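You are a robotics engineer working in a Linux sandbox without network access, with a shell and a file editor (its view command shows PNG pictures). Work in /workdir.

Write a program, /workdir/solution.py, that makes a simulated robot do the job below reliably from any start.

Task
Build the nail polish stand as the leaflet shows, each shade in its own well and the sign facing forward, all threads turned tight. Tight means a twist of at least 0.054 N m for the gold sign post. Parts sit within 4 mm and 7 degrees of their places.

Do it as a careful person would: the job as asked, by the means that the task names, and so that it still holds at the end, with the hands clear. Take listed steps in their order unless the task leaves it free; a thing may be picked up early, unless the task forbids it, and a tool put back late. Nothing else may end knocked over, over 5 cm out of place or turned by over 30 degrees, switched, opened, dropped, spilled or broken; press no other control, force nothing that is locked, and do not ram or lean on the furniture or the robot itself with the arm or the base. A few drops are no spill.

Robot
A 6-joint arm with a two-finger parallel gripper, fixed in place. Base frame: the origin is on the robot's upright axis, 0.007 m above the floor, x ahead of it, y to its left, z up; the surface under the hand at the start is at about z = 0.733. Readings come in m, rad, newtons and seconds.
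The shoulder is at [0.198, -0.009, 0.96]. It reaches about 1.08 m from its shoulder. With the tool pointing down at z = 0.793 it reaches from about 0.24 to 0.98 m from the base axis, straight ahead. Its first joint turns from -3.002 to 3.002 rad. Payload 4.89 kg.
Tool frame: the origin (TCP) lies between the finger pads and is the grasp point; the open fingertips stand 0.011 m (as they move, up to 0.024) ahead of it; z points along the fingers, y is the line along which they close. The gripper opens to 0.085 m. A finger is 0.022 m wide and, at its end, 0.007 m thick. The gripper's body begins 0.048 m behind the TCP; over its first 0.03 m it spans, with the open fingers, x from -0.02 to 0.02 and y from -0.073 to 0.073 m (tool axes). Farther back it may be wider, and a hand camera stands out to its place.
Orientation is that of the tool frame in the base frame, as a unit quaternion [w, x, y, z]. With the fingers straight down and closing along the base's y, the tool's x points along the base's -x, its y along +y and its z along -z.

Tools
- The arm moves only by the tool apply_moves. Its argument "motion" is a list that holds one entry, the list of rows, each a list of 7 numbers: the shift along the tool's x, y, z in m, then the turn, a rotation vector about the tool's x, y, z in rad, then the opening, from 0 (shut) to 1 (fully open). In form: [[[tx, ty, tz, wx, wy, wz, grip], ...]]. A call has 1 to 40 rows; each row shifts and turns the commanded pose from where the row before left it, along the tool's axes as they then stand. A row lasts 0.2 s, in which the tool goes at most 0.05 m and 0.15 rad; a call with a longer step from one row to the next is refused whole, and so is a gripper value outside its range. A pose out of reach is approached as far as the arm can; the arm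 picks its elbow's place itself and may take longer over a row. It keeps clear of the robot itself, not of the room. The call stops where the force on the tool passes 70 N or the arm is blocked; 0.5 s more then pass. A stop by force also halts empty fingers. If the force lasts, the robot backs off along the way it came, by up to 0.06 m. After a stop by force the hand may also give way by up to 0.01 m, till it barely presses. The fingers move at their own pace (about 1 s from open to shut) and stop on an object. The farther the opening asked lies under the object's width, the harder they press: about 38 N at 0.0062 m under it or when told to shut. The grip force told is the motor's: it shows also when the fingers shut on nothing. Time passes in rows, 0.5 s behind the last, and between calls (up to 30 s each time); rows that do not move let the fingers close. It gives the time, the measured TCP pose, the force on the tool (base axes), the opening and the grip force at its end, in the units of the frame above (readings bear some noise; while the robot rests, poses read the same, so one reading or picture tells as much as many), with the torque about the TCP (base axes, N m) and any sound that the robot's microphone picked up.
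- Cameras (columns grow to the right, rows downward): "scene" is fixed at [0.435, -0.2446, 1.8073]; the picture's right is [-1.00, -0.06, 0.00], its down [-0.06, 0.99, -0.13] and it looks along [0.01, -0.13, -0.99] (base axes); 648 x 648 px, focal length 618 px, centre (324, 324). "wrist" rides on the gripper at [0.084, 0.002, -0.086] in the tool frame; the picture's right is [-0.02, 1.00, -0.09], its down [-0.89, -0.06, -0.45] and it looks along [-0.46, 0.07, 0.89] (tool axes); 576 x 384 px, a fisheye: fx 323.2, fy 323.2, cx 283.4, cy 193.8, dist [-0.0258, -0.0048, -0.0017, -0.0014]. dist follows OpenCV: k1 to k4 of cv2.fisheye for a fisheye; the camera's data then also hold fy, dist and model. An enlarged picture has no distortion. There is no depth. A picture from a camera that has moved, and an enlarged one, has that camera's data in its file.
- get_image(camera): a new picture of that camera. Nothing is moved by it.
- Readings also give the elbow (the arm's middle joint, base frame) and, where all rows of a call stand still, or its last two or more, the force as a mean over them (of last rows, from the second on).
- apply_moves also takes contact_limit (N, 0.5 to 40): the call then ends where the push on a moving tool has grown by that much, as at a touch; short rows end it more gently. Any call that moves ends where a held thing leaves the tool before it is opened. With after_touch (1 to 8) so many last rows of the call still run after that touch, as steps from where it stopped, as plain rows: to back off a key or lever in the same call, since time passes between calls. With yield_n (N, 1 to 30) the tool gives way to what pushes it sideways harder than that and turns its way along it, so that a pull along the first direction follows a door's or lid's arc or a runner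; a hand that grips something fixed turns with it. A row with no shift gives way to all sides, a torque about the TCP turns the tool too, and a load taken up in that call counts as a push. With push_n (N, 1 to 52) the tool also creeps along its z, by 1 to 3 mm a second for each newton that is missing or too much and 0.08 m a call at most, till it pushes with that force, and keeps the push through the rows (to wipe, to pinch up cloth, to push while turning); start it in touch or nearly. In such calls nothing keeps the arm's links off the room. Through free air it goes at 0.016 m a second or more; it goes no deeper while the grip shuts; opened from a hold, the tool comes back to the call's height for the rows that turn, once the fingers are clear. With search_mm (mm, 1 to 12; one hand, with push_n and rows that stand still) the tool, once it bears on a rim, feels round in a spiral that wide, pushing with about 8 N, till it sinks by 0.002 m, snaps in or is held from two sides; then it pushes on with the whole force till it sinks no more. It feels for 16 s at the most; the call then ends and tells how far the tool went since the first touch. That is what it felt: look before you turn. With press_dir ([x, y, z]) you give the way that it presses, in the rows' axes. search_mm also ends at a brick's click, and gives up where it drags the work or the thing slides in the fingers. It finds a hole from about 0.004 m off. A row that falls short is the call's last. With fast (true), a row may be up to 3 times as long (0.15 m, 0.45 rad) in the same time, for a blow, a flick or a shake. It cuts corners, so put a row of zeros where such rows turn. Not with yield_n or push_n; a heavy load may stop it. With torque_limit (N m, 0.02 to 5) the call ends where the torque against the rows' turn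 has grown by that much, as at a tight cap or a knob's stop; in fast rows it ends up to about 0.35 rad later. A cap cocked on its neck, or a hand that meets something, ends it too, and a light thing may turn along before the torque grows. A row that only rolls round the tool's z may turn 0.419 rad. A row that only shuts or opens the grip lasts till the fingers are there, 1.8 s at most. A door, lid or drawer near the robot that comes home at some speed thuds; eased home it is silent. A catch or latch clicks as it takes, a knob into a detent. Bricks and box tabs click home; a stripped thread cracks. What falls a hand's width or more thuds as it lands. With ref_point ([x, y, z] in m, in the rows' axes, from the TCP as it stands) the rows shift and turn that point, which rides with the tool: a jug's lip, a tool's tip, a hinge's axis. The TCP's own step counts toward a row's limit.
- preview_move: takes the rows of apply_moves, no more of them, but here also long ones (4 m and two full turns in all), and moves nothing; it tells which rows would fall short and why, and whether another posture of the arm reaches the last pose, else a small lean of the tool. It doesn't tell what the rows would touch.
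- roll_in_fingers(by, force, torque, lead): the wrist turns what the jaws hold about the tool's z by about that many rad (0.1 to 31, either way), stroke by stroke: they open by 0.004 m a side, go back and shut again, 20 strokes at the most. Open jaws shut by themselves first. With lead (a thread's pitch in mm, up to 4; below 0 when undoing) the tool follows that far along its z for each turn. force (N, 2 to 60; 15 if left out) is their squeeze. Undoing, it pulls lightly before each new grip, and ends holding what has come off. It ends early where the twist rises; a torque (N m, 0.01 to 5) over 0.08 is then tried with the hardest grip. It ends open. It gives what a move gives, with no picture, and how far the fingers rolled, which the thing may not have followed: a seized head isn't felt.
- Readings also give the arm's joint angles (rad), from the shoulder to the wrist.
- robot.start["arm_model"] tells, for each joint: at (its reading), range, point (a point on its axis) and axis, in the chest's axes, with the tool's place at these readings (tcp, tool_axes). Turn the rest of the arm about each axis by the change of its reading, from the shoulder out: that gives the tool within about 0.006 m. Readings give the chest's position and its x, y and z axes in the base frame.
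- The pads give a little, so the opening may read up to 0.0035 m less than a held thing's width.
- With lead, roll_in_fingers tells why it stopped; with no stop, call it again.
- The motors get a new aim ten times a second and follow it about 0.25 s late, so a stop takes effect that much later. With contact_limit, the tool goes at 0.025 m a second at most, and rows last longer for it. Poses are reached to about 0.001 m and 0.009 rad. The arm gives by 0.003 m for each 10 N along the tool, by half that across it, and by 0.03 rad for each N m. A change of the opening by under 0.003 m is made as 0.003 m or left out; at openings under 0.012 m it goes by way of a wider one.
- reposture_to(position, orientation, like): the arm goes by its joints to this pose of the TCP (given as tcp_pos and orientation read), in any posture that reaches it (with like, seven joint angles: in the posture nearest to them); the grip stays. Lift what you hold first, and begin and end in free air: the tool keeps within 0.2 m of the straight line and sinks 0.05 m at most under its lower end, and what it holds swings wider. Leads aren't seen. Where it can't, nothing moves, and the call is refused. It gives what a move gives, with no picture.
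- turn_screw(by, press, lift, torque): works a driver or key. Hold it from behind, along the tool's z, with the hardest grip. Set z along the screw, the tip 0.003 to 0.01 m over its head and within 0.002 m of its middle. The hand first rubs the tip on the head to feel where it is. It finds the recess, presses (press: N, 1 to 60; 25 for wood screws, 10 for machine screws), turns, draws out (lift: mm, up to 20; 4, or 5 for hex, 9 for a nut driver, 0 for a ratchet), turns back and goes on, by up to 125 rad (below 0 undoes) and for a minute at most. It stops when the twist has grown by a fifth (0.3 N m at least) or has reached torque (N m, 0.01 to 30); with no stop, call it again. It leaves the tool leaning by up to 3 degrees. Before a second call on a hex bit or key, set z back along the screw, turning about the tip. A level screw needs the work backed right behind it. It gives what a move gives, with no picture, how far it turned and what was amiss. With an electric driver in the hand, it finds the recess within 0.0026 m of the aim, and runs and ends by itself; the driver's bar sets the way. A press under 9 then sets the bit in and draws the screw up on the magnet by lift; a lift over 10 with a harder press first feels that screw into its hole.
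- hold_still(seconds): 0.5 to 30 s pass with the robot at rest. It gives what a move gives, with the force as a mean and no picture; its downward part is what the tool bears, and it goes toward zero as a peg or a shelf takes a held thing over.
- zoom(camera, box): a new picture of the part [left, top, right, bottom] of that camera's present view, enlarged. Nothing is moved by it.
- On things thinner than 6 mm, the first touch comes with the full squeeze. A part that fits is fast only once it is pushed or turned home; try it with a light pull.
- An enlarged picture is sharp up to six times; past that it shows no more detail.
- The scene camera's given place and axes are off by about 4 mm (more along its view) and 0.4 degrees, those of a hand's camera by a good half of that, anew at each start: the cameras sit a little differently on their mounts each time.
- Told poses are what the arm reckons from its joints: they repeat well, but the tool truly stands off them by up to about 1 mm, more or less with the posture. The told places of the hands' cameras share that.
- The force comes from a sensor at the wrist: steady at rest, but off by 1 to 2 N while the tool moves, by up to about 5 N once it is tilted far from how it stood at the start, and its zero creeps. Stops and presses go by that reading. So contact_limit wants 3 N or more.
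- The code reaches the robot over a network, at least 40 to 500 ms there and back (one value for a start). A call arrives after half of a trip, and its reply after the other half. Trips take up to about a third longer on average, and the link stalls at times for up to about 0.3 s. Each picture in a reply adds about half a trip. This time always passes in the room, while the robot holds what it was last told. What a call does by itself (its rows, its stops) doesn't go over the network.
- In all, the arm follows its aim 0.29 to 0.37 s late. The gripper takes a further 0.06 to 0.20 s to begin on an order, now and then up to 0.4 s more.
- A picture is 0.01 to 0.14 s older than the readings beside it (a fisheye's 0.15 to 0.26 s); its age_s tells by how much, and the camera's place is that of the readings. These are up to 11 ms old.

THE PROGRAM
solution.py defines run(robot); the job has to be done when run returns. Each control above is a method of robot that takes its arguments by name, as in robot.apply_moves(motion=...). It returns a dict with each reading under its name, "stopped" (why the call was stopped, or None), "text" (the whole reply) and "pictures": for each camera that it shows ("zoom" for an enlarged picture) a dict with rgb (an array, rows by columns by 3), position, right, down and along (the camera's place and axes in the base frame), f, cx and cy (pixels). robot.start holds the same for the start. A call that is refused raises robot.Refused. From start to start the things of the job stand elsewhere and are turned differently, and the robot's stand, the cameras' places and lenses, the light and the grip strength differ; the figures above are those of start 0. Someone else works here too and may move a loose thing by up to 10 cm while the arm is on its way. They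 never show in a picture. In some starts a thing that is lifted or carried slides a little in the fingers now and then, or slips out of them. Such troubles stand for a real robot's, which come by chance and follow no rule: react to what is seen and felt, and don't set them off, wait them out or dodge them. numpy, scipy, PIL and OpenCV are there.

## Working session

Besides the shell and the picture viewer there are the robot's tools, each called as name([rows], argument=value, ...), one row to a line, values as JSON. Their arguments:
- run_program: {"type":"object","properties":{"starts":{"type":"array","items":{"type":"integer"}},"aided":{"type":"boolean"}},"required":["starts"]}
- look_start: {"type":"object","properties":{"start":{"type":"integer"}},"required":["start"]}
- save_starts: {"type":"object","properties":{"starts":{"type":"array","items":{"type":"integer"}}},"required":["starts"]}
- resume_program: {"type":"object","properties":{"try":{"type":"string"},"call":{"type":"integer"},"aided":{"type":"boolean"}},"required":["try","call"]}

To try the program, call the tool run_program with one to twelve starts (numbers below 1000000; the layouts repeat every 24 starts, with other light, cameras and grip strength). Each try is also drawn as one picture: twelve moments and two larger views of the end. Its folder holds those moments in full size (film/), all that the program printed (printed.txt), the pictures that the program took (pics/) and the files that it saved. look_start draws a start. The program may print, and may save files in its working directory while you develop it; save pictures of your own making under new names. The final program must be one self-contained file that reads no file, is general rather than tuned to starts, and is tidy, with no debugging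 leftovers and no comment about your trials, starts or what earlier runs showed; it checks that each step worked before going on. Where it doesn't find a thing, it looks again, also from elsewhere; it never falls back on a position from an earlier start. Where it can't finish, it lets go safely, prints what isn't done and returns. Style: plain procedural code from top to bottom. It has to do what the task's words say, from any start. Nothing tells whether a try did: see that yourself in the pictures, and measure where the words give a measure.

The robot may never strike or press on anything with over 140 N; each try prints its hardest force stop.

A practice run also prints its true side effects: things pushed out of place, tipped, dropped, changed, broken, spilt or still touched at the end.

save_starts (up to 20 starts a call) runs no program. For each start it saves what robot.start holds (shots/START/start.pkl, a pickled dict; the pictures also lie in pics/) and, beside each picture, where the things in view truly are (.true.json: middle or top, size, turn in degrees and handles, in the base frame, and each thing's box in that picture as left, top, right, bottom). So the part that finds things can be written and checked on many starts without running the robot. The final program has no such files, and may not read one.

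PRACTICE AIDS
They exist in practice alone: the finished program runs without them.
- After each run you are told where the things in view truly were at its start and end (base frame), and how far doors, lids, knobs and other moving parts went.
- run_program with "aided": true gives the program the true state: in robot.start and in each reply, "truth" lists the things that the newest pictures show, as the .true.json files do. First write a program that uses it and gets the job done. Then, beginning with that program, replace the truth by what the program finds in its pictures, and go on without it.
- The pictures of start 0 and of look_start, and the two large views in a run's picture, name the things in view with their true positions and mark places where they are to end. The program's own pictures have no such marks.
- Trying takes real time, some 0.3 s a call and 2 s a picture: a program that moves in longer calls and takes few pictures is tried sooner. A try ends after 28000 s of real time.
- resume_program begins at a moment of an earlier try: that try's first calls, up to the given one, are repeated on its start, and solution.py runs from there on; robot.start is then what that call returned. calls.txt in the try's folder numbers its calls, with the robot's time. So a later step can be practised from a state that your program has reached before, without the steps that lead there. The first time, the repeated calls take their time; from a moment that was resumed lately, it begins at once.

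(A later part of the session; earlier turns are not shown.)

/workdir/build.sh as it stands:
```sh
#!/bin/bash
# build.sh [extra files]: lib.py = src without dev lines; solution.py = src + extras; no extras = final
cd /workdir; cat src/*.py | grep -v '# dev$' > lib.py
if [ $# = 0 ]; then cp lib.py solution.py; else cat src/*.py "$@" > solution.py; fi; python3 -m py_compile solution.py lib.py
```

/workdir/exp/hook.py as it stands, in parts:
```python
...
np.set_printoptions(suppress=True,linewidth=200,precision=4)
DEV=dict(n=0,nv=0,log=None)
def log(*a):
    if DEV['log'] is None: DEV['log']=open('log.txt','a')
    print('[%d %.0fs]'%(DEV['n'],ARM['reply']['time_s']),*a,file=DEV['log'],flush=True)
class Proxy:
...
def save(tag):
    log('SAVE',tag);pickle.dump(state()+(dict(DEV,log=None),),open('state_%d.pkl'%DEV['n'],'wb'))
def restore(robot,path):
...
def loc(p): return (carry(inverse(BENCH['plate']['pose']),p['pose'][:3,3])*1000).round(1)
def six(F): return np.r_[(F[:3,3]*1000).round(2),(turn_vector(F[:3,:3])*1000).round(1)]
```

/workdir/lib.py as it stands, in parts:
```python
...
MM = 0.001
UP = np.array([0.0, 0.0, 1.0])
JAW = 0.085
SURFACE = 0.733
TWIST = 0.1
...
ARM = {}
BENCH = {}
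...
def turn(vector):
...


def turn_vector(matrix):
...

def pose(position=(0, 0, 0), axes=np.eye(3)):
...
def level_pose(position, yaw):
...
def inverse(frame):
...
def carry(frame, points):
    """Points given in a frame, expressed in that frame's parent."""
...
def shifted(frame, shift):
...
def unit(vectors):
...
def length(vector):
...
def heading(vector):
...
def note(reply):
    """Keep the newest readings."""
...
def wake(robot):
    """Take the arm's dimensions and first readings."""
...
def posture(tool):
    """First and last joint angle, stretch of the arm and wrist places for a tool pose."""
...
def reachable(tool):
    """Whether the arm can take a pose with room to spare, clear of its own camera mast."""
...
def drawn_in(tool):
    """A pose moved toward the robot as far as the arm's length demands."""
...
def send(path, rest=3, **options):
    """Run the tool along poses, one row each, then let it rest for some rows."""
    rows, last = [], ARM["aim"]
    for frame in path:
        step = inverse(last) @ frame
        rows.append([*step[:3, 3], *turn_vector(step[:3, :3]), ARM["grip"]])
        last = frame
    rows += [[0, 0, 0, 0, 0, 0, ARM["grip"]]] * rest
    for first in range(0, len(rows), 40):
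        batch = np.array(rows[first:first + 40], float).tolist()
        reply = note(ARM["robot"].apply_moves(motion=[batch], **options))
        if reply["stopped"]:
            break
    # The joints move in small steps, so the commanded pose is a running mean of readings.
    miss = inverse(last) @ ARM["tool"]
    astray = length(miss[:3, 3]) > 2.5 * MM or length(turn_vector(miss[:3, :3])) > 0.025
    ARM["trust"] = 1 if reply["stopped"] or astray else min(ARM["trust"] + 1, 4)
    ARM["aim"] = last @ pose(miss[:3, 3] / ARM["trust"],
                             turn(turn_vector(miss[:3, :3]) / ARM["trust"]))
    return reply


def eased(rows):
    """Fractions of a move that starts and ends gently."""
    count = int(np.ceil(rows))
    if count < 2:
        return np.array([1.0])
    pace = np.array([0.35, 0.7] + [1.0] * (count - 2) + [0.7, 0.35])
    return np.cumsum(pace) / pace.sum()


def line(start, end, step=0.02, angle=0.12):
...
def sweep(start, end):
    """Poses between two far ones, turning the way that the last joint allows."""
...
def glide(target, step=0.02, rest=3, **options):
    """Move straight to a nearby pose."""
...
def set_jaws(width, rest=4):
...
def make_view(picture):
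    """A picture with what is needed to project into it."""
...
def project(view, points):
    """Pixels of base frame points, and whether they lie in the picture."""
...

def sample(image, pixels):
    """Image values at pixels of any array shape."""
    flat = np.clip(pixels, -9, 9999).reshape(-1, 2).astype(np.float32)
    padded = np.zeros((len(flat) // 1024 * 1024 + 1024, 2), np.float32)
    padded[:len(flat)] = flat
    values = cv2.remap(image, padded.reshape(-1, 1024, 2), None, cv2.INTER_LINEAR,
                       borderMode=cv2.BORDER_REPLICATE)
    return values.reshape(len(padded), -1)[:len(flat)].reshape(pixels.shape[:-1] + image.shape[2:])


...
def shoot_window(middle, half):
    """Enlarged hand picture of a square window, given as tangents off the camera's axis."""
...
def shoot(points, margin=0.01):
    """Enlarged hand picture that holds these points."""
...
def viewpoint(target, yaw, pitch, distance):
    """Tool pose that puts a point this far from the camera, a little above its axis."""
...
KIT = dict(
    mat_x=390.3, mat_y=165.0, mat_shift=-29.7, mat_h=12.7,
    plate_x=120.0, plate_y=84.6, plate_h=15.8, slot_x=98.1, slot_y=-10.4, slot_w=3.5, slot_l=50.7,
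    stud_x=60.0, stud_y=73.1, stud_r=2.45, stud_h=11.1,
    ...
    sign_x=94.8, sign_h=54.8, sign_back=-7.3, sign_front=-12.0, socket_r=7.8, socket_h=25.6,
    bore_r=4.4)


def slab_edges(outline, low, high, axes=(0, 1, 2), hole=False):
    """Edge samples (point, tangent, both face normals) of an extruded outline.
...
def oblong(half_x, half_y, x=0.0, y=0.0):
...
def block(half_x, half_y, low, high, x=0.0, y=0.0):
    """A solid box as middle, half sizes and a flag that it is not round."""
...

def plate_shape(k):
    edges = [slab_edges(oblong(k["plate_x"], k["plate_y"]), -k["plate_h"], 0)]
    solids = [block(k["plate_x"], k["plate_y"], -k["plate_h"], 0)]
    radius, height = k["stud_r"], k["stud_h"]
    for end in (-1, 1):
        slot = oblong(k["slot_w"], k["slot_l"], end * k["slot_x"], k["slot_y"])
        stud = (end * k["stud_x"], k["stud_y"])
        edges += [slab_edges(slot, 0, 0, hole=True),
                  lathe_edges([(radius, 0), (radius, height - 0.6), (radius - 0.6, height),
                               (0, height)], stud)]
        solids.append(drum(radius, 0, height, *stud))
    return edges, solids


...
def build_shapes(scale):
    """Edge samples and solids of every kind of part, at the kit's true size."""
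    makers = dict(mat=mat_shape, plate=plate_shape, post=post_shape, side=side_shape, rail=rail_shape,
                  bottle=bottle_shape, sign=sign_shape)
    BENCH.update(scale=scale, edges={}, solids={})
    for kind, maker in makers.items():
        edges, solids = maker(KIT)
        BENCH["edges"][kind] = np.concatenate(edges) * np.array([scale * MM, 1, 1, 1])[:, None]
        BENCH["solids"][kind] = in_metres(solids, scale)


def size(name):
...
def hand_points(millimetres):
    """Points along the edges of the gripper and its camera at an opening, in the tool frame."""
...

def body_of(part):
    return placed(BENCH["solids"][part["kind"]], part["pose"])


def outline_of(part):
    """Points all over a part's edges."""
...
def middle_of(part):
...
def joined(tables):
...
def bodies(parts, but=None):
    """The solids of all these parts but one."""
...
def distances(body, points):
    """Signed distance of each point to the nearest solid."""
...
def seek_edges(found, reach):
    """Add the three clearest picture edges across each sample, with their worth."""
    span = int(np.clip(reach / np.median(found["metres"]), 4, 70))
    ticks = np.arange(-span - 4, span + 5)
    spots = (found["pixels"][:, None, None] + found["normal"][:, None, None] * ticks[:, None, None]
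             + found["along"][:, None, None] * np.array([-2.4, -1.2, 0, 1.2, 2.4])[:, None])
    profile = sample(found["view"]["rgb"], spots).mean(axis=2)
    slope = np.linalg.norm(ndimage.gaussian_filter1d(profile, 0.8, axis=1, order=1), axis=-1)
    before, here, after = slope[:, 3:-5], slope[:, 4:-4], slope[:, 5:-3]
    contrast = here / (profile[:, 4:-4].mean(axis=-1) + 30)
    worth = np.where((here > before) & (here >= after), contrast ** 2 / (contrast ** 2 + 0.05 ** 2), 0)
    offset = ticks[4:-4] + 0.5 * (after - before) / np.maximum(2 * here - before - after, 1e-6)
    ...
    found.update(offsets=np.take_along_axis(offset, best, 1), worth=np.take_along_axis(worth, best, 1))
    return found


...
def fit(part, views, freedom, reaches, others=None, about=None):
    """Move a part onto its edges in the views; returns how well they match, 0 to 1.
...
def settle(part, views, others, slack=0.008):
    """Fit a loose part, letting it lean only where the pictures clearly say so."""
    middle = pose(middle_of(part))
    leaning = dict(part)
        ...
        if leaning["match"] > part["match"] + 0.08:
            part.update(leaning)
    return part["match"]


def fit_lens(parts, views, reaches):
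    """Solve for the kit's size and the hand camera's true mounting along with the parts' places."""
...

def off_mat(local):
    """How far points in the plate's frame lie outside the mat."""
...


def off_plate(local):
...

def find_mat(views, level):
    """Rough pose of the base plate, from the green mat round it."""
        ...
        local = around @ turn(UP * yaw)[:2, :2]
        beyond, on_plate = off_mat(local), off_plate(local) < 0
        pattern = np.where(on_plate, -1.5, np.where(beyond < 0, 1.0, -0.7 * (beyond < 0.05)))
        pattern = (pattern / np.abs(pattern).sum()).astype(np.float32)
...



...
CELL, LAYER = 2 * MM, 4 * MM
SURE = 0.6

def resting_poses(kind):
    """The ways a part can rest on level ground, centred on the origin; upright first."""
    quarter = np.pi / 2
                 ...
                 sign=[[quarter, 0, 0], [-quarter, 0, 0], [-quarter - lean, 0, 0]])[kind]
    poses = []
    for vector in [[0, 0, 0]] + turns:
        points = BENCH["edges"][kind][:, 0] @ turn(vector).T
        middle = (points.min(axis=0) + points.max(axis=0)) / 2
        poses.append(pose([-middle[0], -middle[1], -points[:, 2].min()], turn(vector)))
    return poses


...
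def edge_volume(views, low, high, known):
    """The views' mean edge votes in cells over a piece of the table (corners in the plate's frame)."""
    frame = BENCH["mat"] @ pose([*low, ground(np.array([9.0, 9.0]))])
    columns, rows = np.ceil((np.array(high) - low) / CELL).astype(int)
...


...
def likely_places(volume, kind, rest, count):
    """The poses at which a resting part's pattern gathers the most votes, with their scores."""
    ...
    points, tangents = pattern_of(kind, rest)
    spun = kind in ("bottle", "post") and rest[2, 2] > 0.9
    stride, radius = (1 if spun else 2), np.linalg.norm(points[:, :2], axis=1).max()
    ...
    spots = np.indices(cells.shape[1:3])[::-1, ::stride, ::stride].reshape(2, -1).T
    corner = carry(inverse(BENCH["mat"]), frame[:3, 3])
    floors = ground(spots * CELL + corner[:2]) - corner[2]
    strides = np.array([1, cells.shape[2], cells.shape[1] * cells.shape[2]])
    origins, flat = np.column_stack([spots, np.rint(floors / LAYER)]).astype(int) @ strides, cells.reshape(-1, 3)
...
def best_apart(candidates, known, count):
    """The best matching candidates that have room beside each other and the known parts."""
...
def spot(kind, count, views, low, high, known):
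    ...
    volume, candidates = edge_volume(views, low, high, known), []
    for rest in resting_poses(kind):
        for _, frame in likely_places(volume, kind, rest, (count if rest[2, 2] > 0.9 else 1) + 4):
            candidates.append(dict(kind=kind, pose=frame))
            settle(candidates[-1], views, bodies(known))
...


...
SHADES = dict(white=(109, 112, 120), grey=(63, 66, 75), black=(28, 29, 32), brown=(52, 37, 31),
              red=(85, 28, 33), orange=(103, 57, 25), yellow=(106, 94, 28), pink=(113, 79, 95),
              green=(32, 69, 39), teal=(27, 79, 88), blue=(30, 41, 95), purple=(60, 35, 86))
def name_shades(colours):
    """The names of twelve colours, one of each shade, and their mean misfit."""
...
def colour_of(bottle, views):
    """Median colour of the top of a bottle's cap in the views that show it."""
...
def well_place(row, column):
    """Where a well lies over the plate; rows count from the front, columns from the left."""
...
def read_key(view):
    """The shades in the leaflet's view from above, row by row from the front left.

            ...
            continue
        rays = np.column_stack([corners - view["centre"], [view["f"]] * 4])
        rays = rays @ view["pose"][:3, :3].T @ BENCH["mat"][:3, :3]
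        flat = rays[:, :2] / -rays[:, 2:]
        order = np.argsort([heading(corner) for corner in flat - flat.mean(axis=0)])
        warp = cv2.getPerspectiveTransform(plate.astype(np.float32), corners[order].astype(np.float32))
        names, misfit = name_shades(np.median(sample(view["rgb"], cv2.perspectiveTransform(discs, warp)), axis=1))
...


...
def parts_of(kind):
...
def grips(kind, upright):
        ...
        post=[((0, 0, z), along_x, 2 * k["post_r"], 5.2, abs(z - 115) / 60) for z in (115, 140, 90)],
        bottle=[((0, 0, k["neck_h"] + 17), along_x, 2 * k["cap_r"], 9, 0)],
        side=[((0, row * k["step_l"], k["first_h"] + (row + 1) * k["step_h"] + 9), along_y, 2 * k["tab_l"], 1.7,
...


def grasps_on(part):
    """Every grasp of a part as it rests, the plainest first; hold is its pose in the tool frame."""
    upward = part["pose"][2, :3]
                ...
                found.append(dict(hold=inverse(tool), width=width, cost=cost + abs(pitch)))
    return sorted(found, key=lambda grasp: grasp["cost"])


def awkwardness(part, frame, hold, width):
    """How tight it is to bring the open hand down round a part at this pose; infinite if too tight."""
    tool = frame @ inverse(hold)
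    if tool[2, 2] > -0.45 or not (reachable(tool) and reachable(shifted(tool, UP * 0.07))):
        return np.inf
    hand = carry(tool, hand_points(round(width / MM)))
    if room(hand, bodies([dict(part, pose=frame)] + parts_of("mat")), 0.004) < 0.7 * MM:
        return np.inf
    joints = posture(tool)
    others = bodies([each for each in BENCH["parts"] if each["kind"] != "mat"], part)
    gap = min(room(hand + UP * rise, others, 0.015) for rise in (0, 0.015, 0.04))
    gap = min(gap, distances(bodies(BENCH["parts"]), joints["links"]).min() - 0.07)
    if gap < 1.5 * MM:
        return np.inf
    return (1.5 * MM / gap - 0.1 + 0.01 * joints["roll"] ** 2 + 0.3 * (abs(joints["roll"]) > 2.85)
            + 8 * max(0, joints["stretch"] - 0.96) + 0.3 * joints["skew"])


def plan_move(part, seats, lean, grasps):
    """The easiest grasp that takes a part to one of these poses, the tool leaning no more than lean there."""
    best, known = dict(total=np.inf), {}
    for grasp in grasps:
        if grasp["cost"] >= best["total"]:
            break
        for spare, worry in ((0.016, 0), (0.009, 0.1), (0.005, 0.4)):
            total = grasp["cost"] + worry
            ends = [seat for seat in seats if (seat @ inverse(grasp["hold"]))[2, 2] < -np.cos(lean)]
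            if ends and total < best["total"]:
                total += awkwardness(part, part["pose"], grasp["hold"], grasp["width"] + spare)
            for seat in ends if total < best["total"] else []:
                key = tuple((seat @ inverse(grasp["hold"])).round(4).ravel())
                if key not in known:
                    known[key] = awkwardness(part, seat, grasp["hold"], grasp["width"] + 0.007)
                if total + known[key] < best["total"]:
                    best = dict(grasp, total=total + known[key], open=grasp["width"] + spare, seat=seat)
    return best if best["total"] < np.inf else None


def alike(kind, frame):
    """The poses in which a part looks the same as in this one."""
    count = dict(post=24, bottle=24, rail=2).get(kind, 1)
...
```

View /workdir/tmp/a.png

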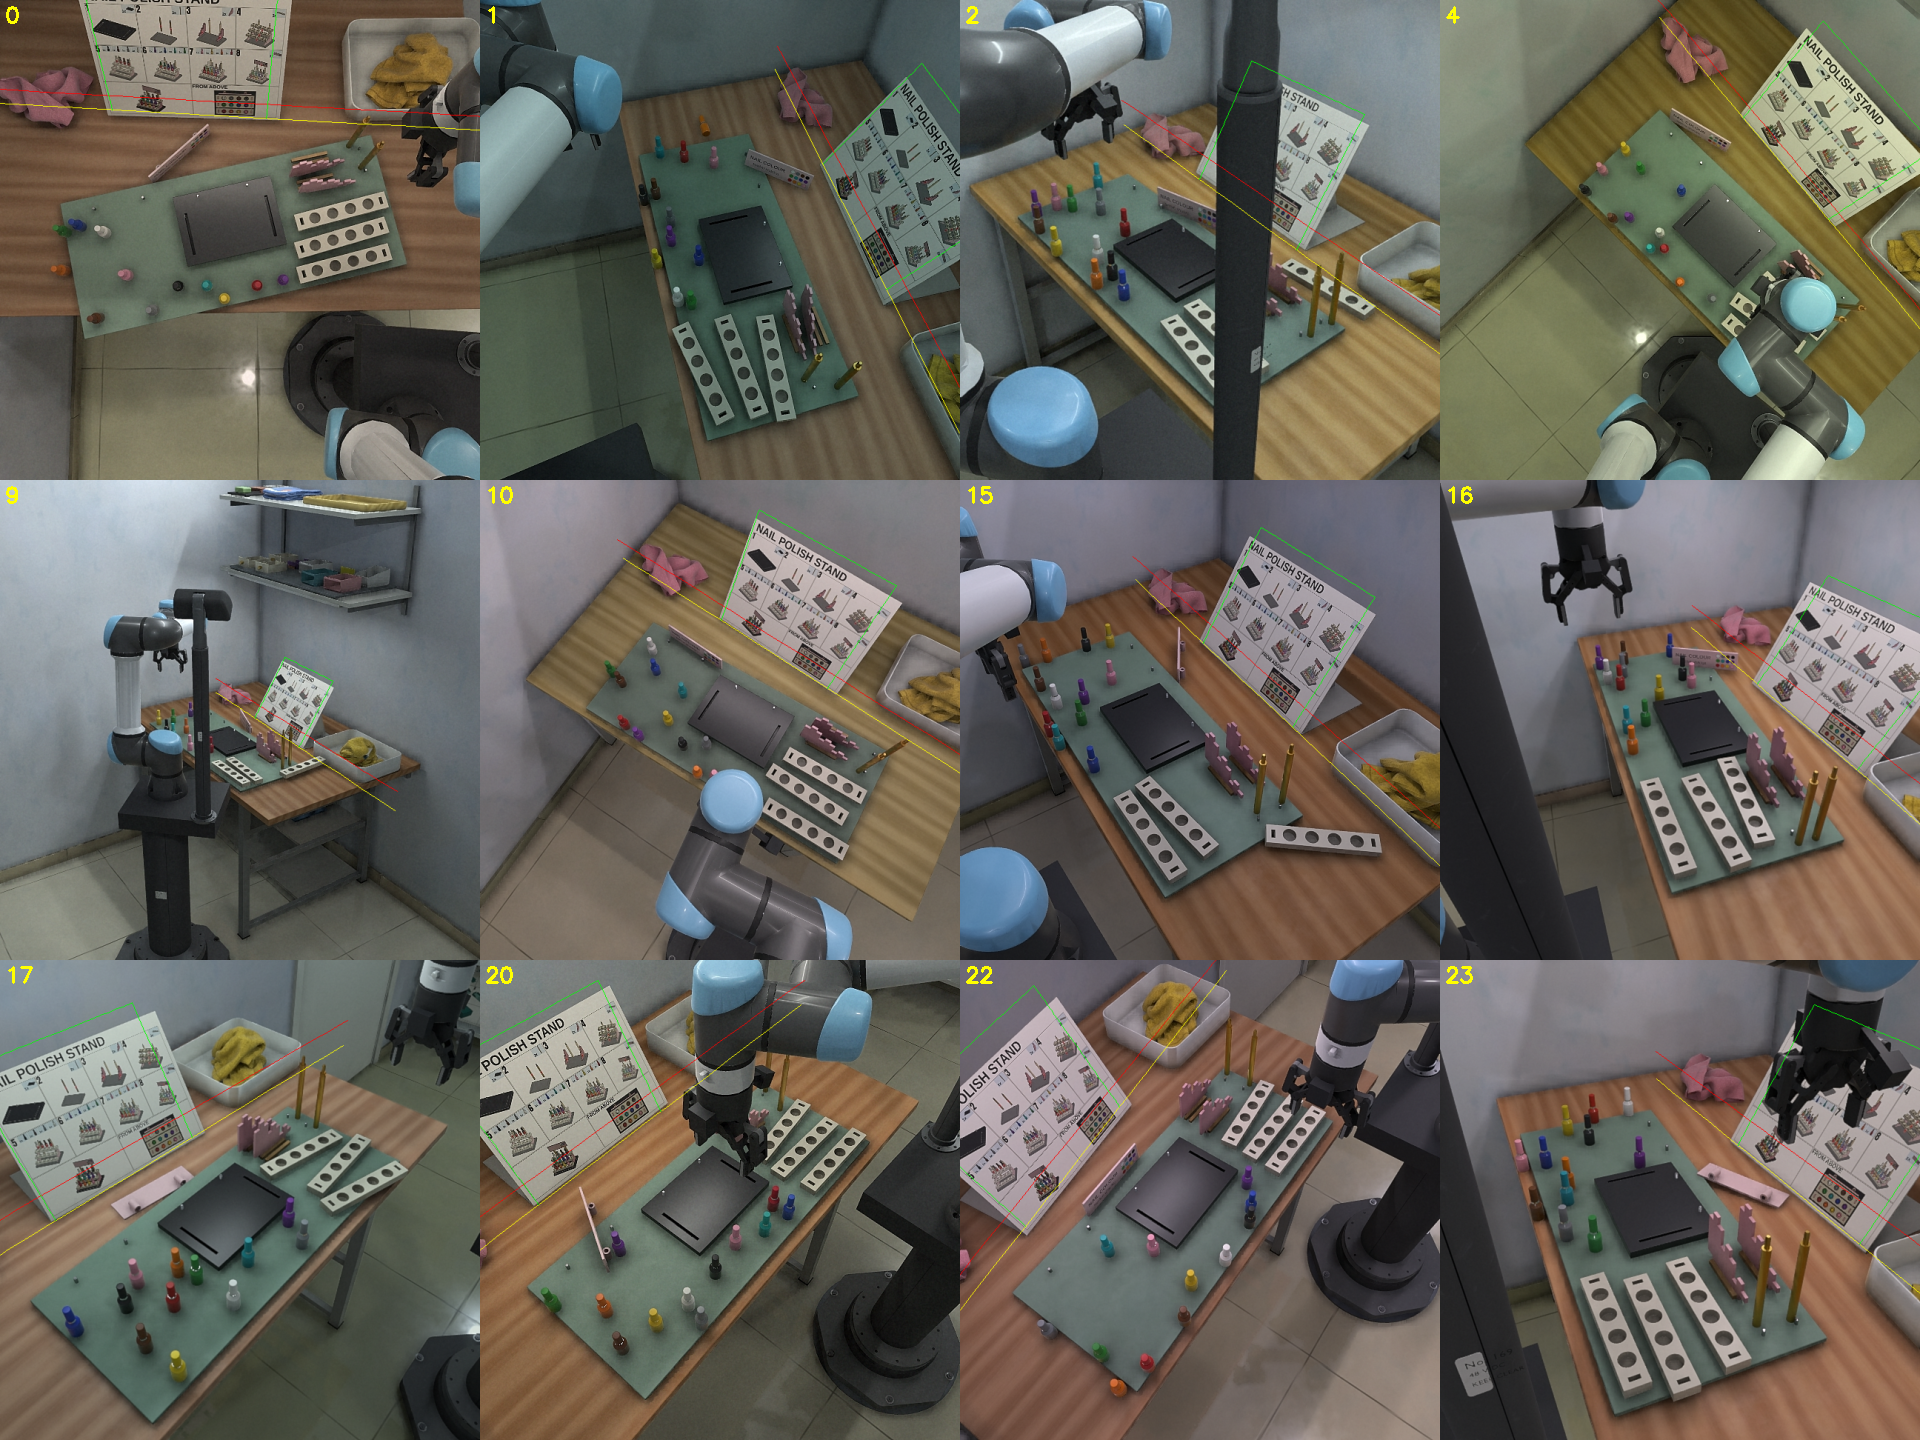

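```bash
cd /workdir && cp -r src src_v1 && python3 - <<'EOF'
import re
def sub(path,a,b,n=1):
    s=open(path).read(); assert a in s,(path,a); open(path,'w').write(s.replace(a,b) if n==0 else s.replace(a,b,n))
# motion: track the held part
sub('src/20_motion.py','''                             turn(turn_vector(miss[:3, :3]) / ARM["trust"]))
    return reply
''','''                             turn(turn_vector(miss[:3, :3]) / ARM["trust"]))
    if ARM["held"]:
        ARM["held"]["pose"] = ARM["tool"] @ ARM["hold"]
        if not gripping():
            ARM["held"] = None
    return reply


def gripping():
    """Whether the jaws stand at the width of what they were to take."""
    return -3.5 * MM < ARM["width"] - ARM["span"] < 2.5 * MM
''')
# shapes
sub('src/40_shapes.py','''def plate_shape(k):''','''def leaflet_shape(k):
    """The propped up leaflet: x along its foot and y up its page, from under its view from above."""
    return ([slab_edges(oblong(k["leaf_x"], k["leaf_y"], k["leaf_shift"], k["leaf_y"]), -2, 0)],
            [block(k["leaf_x"], k["leaf_y"], -80, 0, k["leaf_shift"], k["leaf_y"])])


def plate_shape(k):''')
sub('src/40_shapes.py','mat_h=12.7,\n','mat_h=12.7, leaf_x=200.0, leaf_y=170.0, leaf_shift=-97.0,\n')
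sub('src/40_shapes.py','''    makers = dict(mat=mat_shape, plate=plate_shape, post=post_shape, side=side_shape, rail=rail_shape,
                  bottle=bottle_shape, sign=sign_shape)''','''    makers = dict(mat=mat_shape, leaflet=leaflet_shape, plate=plate_shape, post=post_shape,
                  side=side_shape, rail=rail_shape, bottle=bottle_shape, sign=sign_shape)''')
sub('src/40_shapes.py','''def body_of(part):''','''def parts_of(*kinds):
    return [part for part in BENCH["parts"] if part["kind"] in kinds]


def parts_being(*states):
    """The things on the bench that are "fixed", "loose" or "built" into the stand."""
    return [part for part in BENCH["parts"] if part["state"] in states]


def body_of(part):''')
sub('src/45_fit.py','''            part.update(leaning)
    return part["match"]
''','''            part.update(leaning)
    if part["kind"] in ROUND and abs(part["pose"][2, 2]) < 0.7:
        part["pose"] = part["pose"] @ level_pose([0, 0, 0], heading(part["pose"][2]) - np.pi / 2)
    return part["match"]
''')
sub('src/40_shapes.py','''    bore_r=4.4)
''','''    bore_r=4.4)
ROUND = ("post", "bottle")
''')
s=open('src/50_find.py').read()
a=s.index('def off_mat');b=s.index('def find_mat')
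s=s[:a]+'''def beyond(kind, local):
    """How far points in a flat part's frame lie outside its rim."""
    solid = BENCH["solids"][kind][0]
    return (np.abs(local[..., :2] - solid[:2]) - solid[3:5]).max(axis=-1)


def table_height():
    return BENCH["mat"][2, 3] - size("plate_h") - size("mat_h")


def ground(points):
    """Height of the table, mat, plate or rail under points."""
    heights = np.full(len(points), table_height())
    for part in parts_of("mat", "plate", "rail"):
        over = beyond(part["kind"], carry(inverse(part["pose"]), points)) < 0
        solid = BENCH["solids"][part["kind"]][0]
        heights[over] = np.maximum(heights[over], part["pose"][2, 3] + solid[2] + solid[5])
    return heights


'''+s[b:]
s=s.replace('''        beyond, on_plate = off_mat(local), off_plate(local) < 0
        pattern = np.where(on_plate, -1.5, np.where(beyond < 0, 1.0, -0.7 * (beyond < 0.05)))''','''        off_mat, on_plate = beyond("mat", local), beyond("plate", local) < 0
        pattern = np.where(on_plate, -1.5, np.where(off_mat < 0, 1.0, -0.7 * (off_mat < 0.05)))''').rstrip('\n')+'\n\n'
open('src/50_find.py','w').write(s)
sub('src/55_detect.py','''def resting_poses(kind):
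    """The ways a part can rest on level ground, centred on the origin; upright first."""''','''def resting(kind, axes):
    """The pose of a part, turned like this, that rests on level ground round the origin."""
    points = BENCH["edges"][kind][:, 0] @ axes.T
    middle = (points.min(axis=0) + points.max(axis=0)) / 2
    return pose([-middle[0], -middle[1], -points[:, 2].min()], axes)


def resting_poses(kind):
    """The ways in which a part can rest, upright first."""''')
sub('src/55_detect.py','''    poses = []
    for vector in [[0, 0, 0]] + turns:
        points = BENCH["edges"][kind][:, 0] @ turn(vector).T
        middle = (points.min(axis=0) + points.max(axis=0)) / 2
        poses.append(pose([-middle[0], -middle[1], -points[:, 2].min()], turn(vector)))
    return poses
''','''    return [resting(kind, turn(vector)) for vector in [[0, 0, 0]] + turns]
''')
sub('src/55_detect.py','pose([*low, ground(np.array([9.0, 9.0]))])','pose([*low, table_height() - BENCH["mat"][2, 3]])')
sub('src/55_detect.py',"(corners in the plate's frame)","(corners in the mat's frame)")
sub('src/55_detect.py','spun = kind in ("bottle", "post") and','spun = kind in ROUND and')
sub('src/55_detect.py','''    corner = carry(inverse(BENCH["mat"]), frame[:3, 3])
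    floors = ground(spots * CELL + corner[:2]) - corner[2]
''','''    floors = ground(frame[:3, 3] + CELL * spots @ frame[:3, :2].T) - frame[2, 3]
''')
sub('src/55_detect.py','''    for rest in resting_poses(kind):
        for _, frame in likely_places(volume, kind, rest, (count if rest[2, 2] > 0.9 else 1) + 4):
            candidates.append(dict(kind=kind, pose=frame))''','''    rests = resting_poses(kind)
    for rest in rests + [shifted(rest, UP * 0.01) for rest in rests]:
        for _, frame in likely_places(volume, kind, rest, (count if rest is rests[0] else 1) + 4):
            candidates.append(dict(kind=kind, name=kind, state="loose", pose=frame))''')
EOF
cat > src/65_travel.py <<'EOF'


# ------------------------------------------------------- moving over the bench

def load_points(width=None):
    """Points on the hand and on what it holds, in the tool frame."""
    points = hand_points(round((ARM["width"] if width is None else width) / MM))
    if not ARM["held"]:
        return points
    return np.concatenate([points, outline_of(dict(ARM["held"], pose=ARM["hold"]))])


def room(points, obstacles, enough=0.04):
    """The least distance from these points to the obstacles, counted up to enough."""
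    frames, halves, _ = obstacles
    extents = np.einsum("nij,nj->ni", np.abs(frames[:, :3, :3]), halves) + enough
    low, high = frames[:, :3, 3] - extents, frames[:, :3, 3] + extents
    near = np.all((low < points.max(axis=0)) & (high > points.min(axis=0)), axis=1)
    if not near.any():
        return enough
    points = points[points[:, 2] < high[near, 2].max()]
    return min(enough, distances([column[near] for column in obstacles], points).min())


def skyline():
    """Height of the tallest loose part, wherever it may have been moved."""
    tops = [outline_of(part)[:, 2].max() for part in parts_being("loose") if part is not ARM["held"]]
    return max(tops + [BENCH["mat"][2, 3] + BENCH["unseen"]])


def above(tool, width=None):
    """A pose raised until the hand and its load are over every loose part."""
    lowest = carry(tool, load_points(width))[:, 2].min()
    return drawn_in(shifted(tool, UP * max(0.03, skyline() + 0.02 - lowest)))


def fly(target):
    """Go to a pose by the lowest way that clears everything; returns whether it was reached."""
    start, points, obstacles = ARM["aim"], load_points(), bodies(BENCH["parts"], ARM["held"])
    lowest = [carry(frame, points)[:, 2].min() for frame in (start, target)]
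    far = (length((target - start)[:2, 3]) > 0.03
           or length(turn_vector(start[:3, :3].T @ target[:3, :3])) > 0.3)
    for level in (skyline() + 0.02 if far else min(lowest)) + np.arange(0, 0.3, 0.015):
        raised = [drawn_in(shifted(frame, UP * max(0, level - low)))
                  for frame, low in zip((start, target), lowest)]
        path = sweep(*raised)
        if all(room(carry(frame, points), obstacles, 0.025) > (0.024 if far else 0.008) for frame in path):
            break
    reply = send(line(start, raised[0]) + path + line(raised[1], target), 4)
    if reply["stopped"] or length((ARM["tool"] - target)[:3, 3]) > 0.01: log("  FLY", reply["stopped"], six(inverse(target) @ ARM["tool"]), ARM["tool"][:3, 3])  # dev
    return not reply["stopped"] and length((ARM["tool"] - target)[:3, 3]) < 0.01


def look_at(target, yaw, pitch, distance):
    """Bring the camera to the nearest possible viewpoint; yaw counts from the mat's rear."""
    points, obstacles, floor = load_points(), bodies(BENCH["parts"], ARM["held"]), skyline() + 0.03
    yaw += heading(BENCH["mat"][:3, 1])
    changes = [(turned, tipped) for turned in np.arange(-3, 3.1, 0.25)
               for tipped in np.arange(-0.8, 0.8, 0.1) if -0.5 < pitch + tipped < 0.45]
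    for turned, tipped in sorted(changes, key=lambda change: 0.5 * abs(change[0]) + abs(change[1])):
        for farther in (0, 0.05, 0.1):
            tool = viewpoint(target, yaw + turned, pitch + tipped, distance + farther)
            hand = carry(tool, points)
            if (reachable(tool) and hand[:, 2].min() > floor and room(hand, obstacles) > 0.03
                    and carry(inverse(BENCH["mat"]), hand)[:, 1].max() < 0.36):
                return fly(tool)
    return False


def overviews(stations):
    """Wide pictures of places on the table, given as x, y, yaw and pitch."""
    return [shoot_window(np.array([0, -0.17]), 0.5) for x, y, yaw, pitch in stations
            if look_at(carry(BENCH["mat"], [x, y, 0]), yaw, pitch, 0.42)]


def stations_round(point):
    """Viewpoints from which one place is seen from all sides."""
    x, y, _ = carry(inverse(BENCH["mat"]), point)
    return [(x, y, yaw, pitch) for yaw, pitch in ((-2.2, 0), (-1.1, -0.2), (0, 0.2), (1.1, -0.2), (2.2, 0))]


def stations_all_over(turned):
    """Viewpoints from which the whole table is seen from several sides."""
    xs = (0.4, 0.2, 0.0, -0.2, -0.38)
    passes = ((-0.13, 0, 0.15), (0.1, 0, -0.2), (-0.08, -1.4, -0.1), (0.12, -1.9, 0), (0.12, 1.9, 0),
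              (-0.08, 1.4, -0.1))
    return [(x, y, turned + yaw, pitch) for index, (y, yaw, pitch) in enumerate(passes)
            for x in (xs[::-1] if index % 2 else xs)]


def close_views(part):
    """Pictures of a part from several sides."""
    return [shoot(outline_of(part), 0.02) for yaw in (-1.6, 0, 1.6)
            if look_at(middle_of(part), yaw, -0.05, 0.27)]
EOF
cat > src/70_survey.py <<'EOF'


# ---------------------------------------------------------------- taking stock

STOCK = dict(rail=3, post=2, side=2, bottle=12, sign=1)
TABLE = np.array([[-0.58, -0.33], [0.58, 0.3]])


def find_plate():
    """Find the base plate and calibrate the hand camera on it; returns the views of it."""
    build_shapes(0.965)
    level = SURFACE + size("plate_h") + size("mat_h")
    home = shifted(ARM["aim"], UP * (level + 0.35 - ARM["aim"][2, 3]))
    ARM["grip"] = 1.0
    glide(home)
    rough = [make_view(ARM["robot"].start["pictures"]["scene"])]
    for angle in (0, 0.6, -0.3, 1.2):
        frame = find_mat(rough, level)
        plate = dict(kind="plate", name="base plate", state="built", pose=frame)
        BENCH.update(mat=frame, plate=plate, parts=[plate], unseen=0.2)
        views = [shoot(outline_of(plate), 0.03)
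                 for yaw, pitch in ((0, 0.25), (0, -0.3), (1.4, -0.2), (2.3, 0.2), (-1.2, -0.2), (-2.3, 0.2))
                 if look_at(frame[:3, 3], yaw, pitch, 0.36)]
        turned = dict(plate, pose=frame @ level_pose([0, 0, 0], np.pi))
        for part in (plate, turned):
            part["match"] = fit(part, views, [0.05, 0.05, 0.02, 0, 0, 0.2], [0.03, 0.02, 0.012])
        fit_lens([plate], views, [0.012, 0.008, 0.004, 0.002])
        for part in (plate, turned):
            part["match"] = fit(part, views, [0.01, 0.01, 0.01, 0, 0, 0.05], [0.006, 0.003, 0.002])
        plate.update(max(plate, turned, key=lambda part: part["match"]))
        log("plate", plate["match"], plate["pose"][:3, 3], BENCH["scale"])  # dev
        if plate["match"] > SURE:
            BENCH.update(mat=plate["pose"], parts=[plate, dict(kind="mat", state="fixed", pose=plate["pose"])])
            return views
        pivot = level_pose(ARM["root"], angle) @ pose(-ARM["root"])
        fly(pivot @ home if reachable(pivot @ home) else home)
        rough = [shoot_window(np.array([0, -0.1]), 1.0),
                 make_view(ARM["robot"].get_image(camera="scene")["pictures"]["scene"])]
        ARM["lens"] = np.eye(4)
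        build_shapes(0.965)
    raise RuntimeError("the base plate was not found")


def place_leaflet(view, corners):
    """Work out from the corners of its view from above where the leaflet stands."""
    eye, rays = view["pose"][:3, 3], rays_through(view, corners)
    rays /= -rays[:, 2:]
    low = eye + rays[:2] * (eye[2] - table_height() - 0.015)
    high = eye + rays[2:] * length(low[1] - low[0]) / length(rays[2] - rays[3])
    slope = np.arcsin(unit(high.mean(axis=0) - low.mean(axis=0))[2])
    foot = level_pose(low.mean(axis=0), heading(low[1] - low[0] + high[0] - high[1]))
    BENCH["back"] = foot @ pose([0, -0.01, -0.015])
    BENCH["parts"].append(dict(kind="leaflet", state="fixed", pose=BENCH["back"] @ pose(axes=turn([slope, 0, 0]))))
    log("leaflet", six(inverse(BENCH["mat"]) @ BENCH["back"]), np.degrees(slope))  # dev


def read_leaflet():
    """The shades as the leaflet orders them, row by row from the front left."""
    for x, y in ((0.05, 0.33), (0.2, 0.35), (-0.12, 0.35), (0.05, 0.45), (-0.3, 0.35), (0.35, 0.35)):
        for view in overviews([(x, y, 0, -0.3)]):
            misfit, _, corners = read_key(view)
            if misfit < 0.9:
                tangents = (corners - view["centre"]) / view["f"]
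                view = shoot_window(tangents.mean(axis=0), 0.8 * np.ptp(tangents, axis=0).max())
                misfit, names, corners = read_key(view)
                if misfit < 0.5:
                    place_leaflet(view, corners)
                    log(misfit, names)  # dev
                    return names
    raise RuntimeError("the leaflet could not be read")


def gather(kind, count, views, corners):
    """Parts of a kind in a piece of the table; doubtful ones get a closer look."""
    chosen = spot(kind, count, views, *corners, BENCH["parts"])
    log("  spot", kind, count, [round(part["match"], 2) for part in chosen])  # dev
    for part in chosen:
        if part["match"] < SURE and sum(each["match"] > SURE for each in chosen) < count:
            closer = close_views(part)
            views += closer
            settle(part, closer, bodies(BENCH["parts"]))
            log("  closer", round(part["match"], 2), loc(part))  # dev
    return [part for part in best_apart(chosen, BENCH["parts"], count) if part["match"] > 0.5]


def forget(part):
    BENCH["parts"] = [each for each in BENCH["parts"] if each is not part]


def review(views):
    """Refit the loose parts that the views show, and forget those that are gone."""
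    for part in parts_being("loose"):
        shown = [view for view in views if project(view, outline_of(part))[1].mean() > 0.8]
        if len(shown) > 2 and settle(part, shown, bodies(BENCH["parts"], part)) < 0.45:
            log("  gone", part["name"], part["match"])  # dev
            forget(part)


def name_bottles(views):
    """Tell the bottles' shades: all against the palette at first, later by their known colours."""
    fresh = [bottle for bottle in parts_of("bottle") if bottle["name"] == "bottle"]
    colours = np.array([colour_of(bottle, views) for bottle in fresh]).reshape(-1, 3)
    if len(fresh) == len(SHADES):
        BENCH["colours"] = {shade + " bottle": colour for shade, colour in zip(name_shades(colours)[0], colours)}
    names = sorted(set(BENCH["colours"]) - {bottle["name"] for bottle in parts_of("bottle")})
    known = np.array([BENCH["colours"][name] for name in names]).reshape(-1, 3)
    for row, column in zip(*linear_sum_assignment((np.log((colours[:, None] + 8) / (known + 8)) ** 2).sum(axis=-1))):
        fresh[row]["name"] = names[column]
        log("  named", names[column], colours[row], known[column])  # dev


def take_stock(views, corners):
    """Find every missing part: in this piece of the table at first, then all over it."""
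    for turned in (0.6, -0.6, None):
        review(views)
        missing = []
        for kind, count in STOCK.items():
            count -= len(parts_of(kind))
            found = gather(kind, count, views, corners) if count else []
            BENCH["parts"] += found
            for part in found: log("  found", kind, round(part["match"], 2), loc(part), middle_of(part), part["pose"][2, :3].round(2))  # dev
            missing += [kind] * (count - len(found))
            if found and kind in ("rail", "sign") and not BENCH["colours"]:
                fit_lens(parts_being("built", "loose"), views, [0.005, 0.003, 0.002])
                BENCH["mat"] = parts_of("mat")[0]["pose"] = BENCH["plate"]["pose"]
        if not missing:
            name_bottles(views)
            BENCH["unseen"] = 0.05
            return
        if turned:
            views, corners = views + overviews(stations_all_over(turned)), TABLE
    raise RuntimeError("not found: " + ", ".join(missing))


def find_again(part):
    """Take stock anew round a part that is not where it was thought to be."""
    log("FIND AGAIN", part["name"], loc(part))  # dev
    forget(part)
    BENCH["unseen"] = 0.2
    stations = stations_round(middle_of(part))
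    views = overviews(stations)
    fall = outline_of(part)[:, 2].min() - table_height()
    below = [dict(part, pose=shifted(part["pose"], -UP * drop)) for drop in np.arange(0, max(fall, 0) + 0.005, 0.01)]
    for guess in below:
        settle(guess, views, bodies(BENCH["parts"]))
    log("  below", [round(guess["match"], 2) for guess in below])  # dev
    best = max(below, key=lambda guess: guess["match"])
    if best["match"] > 0.7:
        BENCH["parts"].append(best)
    take_stock(views, np.array(stations[0][:2]) + [[-0.25], [0.25]])


def move_stand(frame):
    """Carry the base plate and all that is built on it to a new pose."""
    change = frame @ inverse(BENCH["plate"]["pose"])
    for part in parts_being("built"):
        part["pose"] = change @ part["pose"]


def fit_stand(views, reaches=(0.012, 0.006, 0.003, 0.002), shifts=((0, 0, 0),)):
    """Refit all that is built so far as one shape; returns whether it was found."""
    edges, solids = [], []
    for part in parts_being("built"):
        local = inverse(BENCH["plate"]["pose"]) @ part["pose"]
        edges.append(BENCH["edges"][part["kind"]] @ local[:3, :3].T)
        edges[-1][:, 0] += local[:3, 3]
        solids.append(BENCH["solids"][part["kind"]].copy())
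        solids[-1][:, :3] = carry(local, solids[-1][:, :3])
    BENCH["edges"]["stand"], BENCH["solids"]["stand"] = np.concatenate(edges), np.concatenate(solids)
    stands = [dict(kind="stand", pose=shifted(BENCH["plate"]["pose"], shift)) for shift in shifts]
    for stand in stands:
        stand["match"] = fit(stand, views, [0.03, 0.03, 0.0003, 0, 0, 0.2], reaches,
                             bodies(parts_being("loose", "fixed")))
    stand = max(stands, key=lambda each: each["match"])
    log("  stand", views[0]["n"], round(stand["match"], 2), six(inverse(BENCH["plate"]["pose"]) @ stand["pose"]))  # dev
    if stand["match"] > 0.55:
        move_stand(stand["pose"])
    return stand["match"] > 0.55


def find_stand():
    """Look for the stand from all sides, also where it may have been moved to."""
    BENCH["unseen"] = 0.2
    views = overviews(stations_round(BENCH["plate"]["pose"][:3, 3]))
    BENCH["unseen"] = 0.05
    ticks = np.linspace(-0.09, 0.09, 5)
    if not (fit_stand(views) or fit_stand(views, (0.03, 0.03, 0.02, 0.012, 0.006, 0.003),
                                          [(x, y, 0) for x in ticks for y in ticks])):
        raise RuntimeError("the stand was not found again")
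EOF
python3 - <<'EOF'
def sub(path,a,b):
    s=open(path).read(); assert a in s,(path,a); open(path,'w').write(s.replace(a,b,1))
import os;os.chdir('/workdir')
sub('src/30_camera.py','''def sample(image, pixels):''','''def rays_through(view, pixels):
    return np.column_stack([(pixels - view["centre"]) / view["f"], np.ones(len(pixels))]) @ view["pose"][:3, :3].T


def sample(image, pixels):''')
sub('src/60_shades.py','''        rays = np.column_stack([corners - view["centre"], [view["f"]] * 4])
        rays = rays @ view["pose"][:3, :3].T @ BENCH["mat"][:3, :3]
''','''        rays = rays_through(view, corners) @ BENCH["mat"][:3, :3]
''')
sub('src/60_shades.py','''        order = np.argsort([heading(corner) for corner in flat - flat.mean(axis=0)])
        warp = cv2.getPerspectiveTransform(plate.astype(np.float32), corners[order].astype(np.float32))''','''        corners = corners[np.argsort([heading(corner) for corner in flat - flat.mean(axis=0)])]
        warp = cv2.getPerspectiveTransform(plate.astype(np.float32), corners.astype(np.float32))''')
sub('src/75_grasp.py','''        bottle=[((0, 0, k["neck_h"] + 17), along_x, 2 * k["cap_r"], 9, 0)],''','''        bottle=[((0, 0, k["neck_h"] + 17), along_x, 2 * k["cap_r"], 9, 0),
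                ((0, 0, k["body_h"] - 8), along_x, 2 * k["body_r"], 9, 0.3)],''')
s=open('src/75_grasp.py').read()
s=s[:s.index('def awkwardness')]+'''def awkwardness(part, frame, hold, width):
    """How tight it is to bring the open hand down round a part at this pose; infinite if too tight."""
    tool = frame @ inverse(hold)
    if tool[2, 2] > -0.45 or not (reachable(tool) and reachable(shifted(tool, UP * 0.07))):
        return np.inf
    hand = carry(tool, hand_points(round(width / MM)))
    floors = parts_of("mat", "plate")
    if room(hand, bodies([dict(part, pose=frame)] + floors), 0.004) < 0.7 * MM:
        return np.inf
    joints = posture(tool)
    others = bodies(parts_of("leaflet", *STOCK), part)
    gap = min(min(room(hand + UP * rise, others, 0.015) for rise in (0, 0.015, 0.04)),
              room(hand, bodies(parts_of("leaflet"))) - 0.015,
              distances(joined([others, bodies(floors)]), joints["links"]).min() - 0.075)
    if gap < 1.5 * MM:
        return np.inf
    # Other people's things stand at the back of the table, in line with the leaflet.
    rear = carry(inverse(BENCH["back"]), hand)
    trespass = max(0, np.minimum(rear[:, 1], 0.09 - rear[:, 2]).max())
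    return (1.5 * MM / gap - 0.1 + 0.01 * joints["roll"] ** 2 + 0.3 * (abs(joints["roll"]) > 2.85)
            + 8 * max(0, joints["stretch"] - 0.96) + 0.3 * joints["skew"] + 40 * trespass)


def plan_move(part, seats, lean, doubt):
    """The easiest grasp that takes a part to one of these poses, the tool leaning no more than lean there.

    doubt stirs the grasps' order, so that one that has failed is not tried for ever."""
    best, known = dict(total=np.inf), {}
    chance = np.random.default_rng(doubt)
    grasps = [dict(grasp, cost=grasp["cost"] + 0.1 * doubt * chance.random()) for grasp in grasps_on(part)]
    for grasp in sorted(grasps, key=lambda grasp: grasp["cost"]):
        if grasp["cost"] >= best["total"]:
            break
        ends = [seat for seat in seats if seat[2, :3] @ grasp["hold"][2, :3] < -np.cos(lean)]
        if not ends:
            continue
        cost, width = min((awkwardness(part, part["pose"], grasp["hold"], grasp["width"] + spare) + worry,
                           grasp["width"] + spare) for spare, worry in ((0.016, 0), (0.009, 0.1), (0.005, 0.4)))
        for seat in ends if grasp["cost"] + cost < best["total"] else []:
            key = tuple((seat @ inverse(grasp["hold"])).round(4).ravel())
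            if key not in known:
                known[key] = awkwardness(part, seat, grasp["hold"], grasp["width"] + 0.007)
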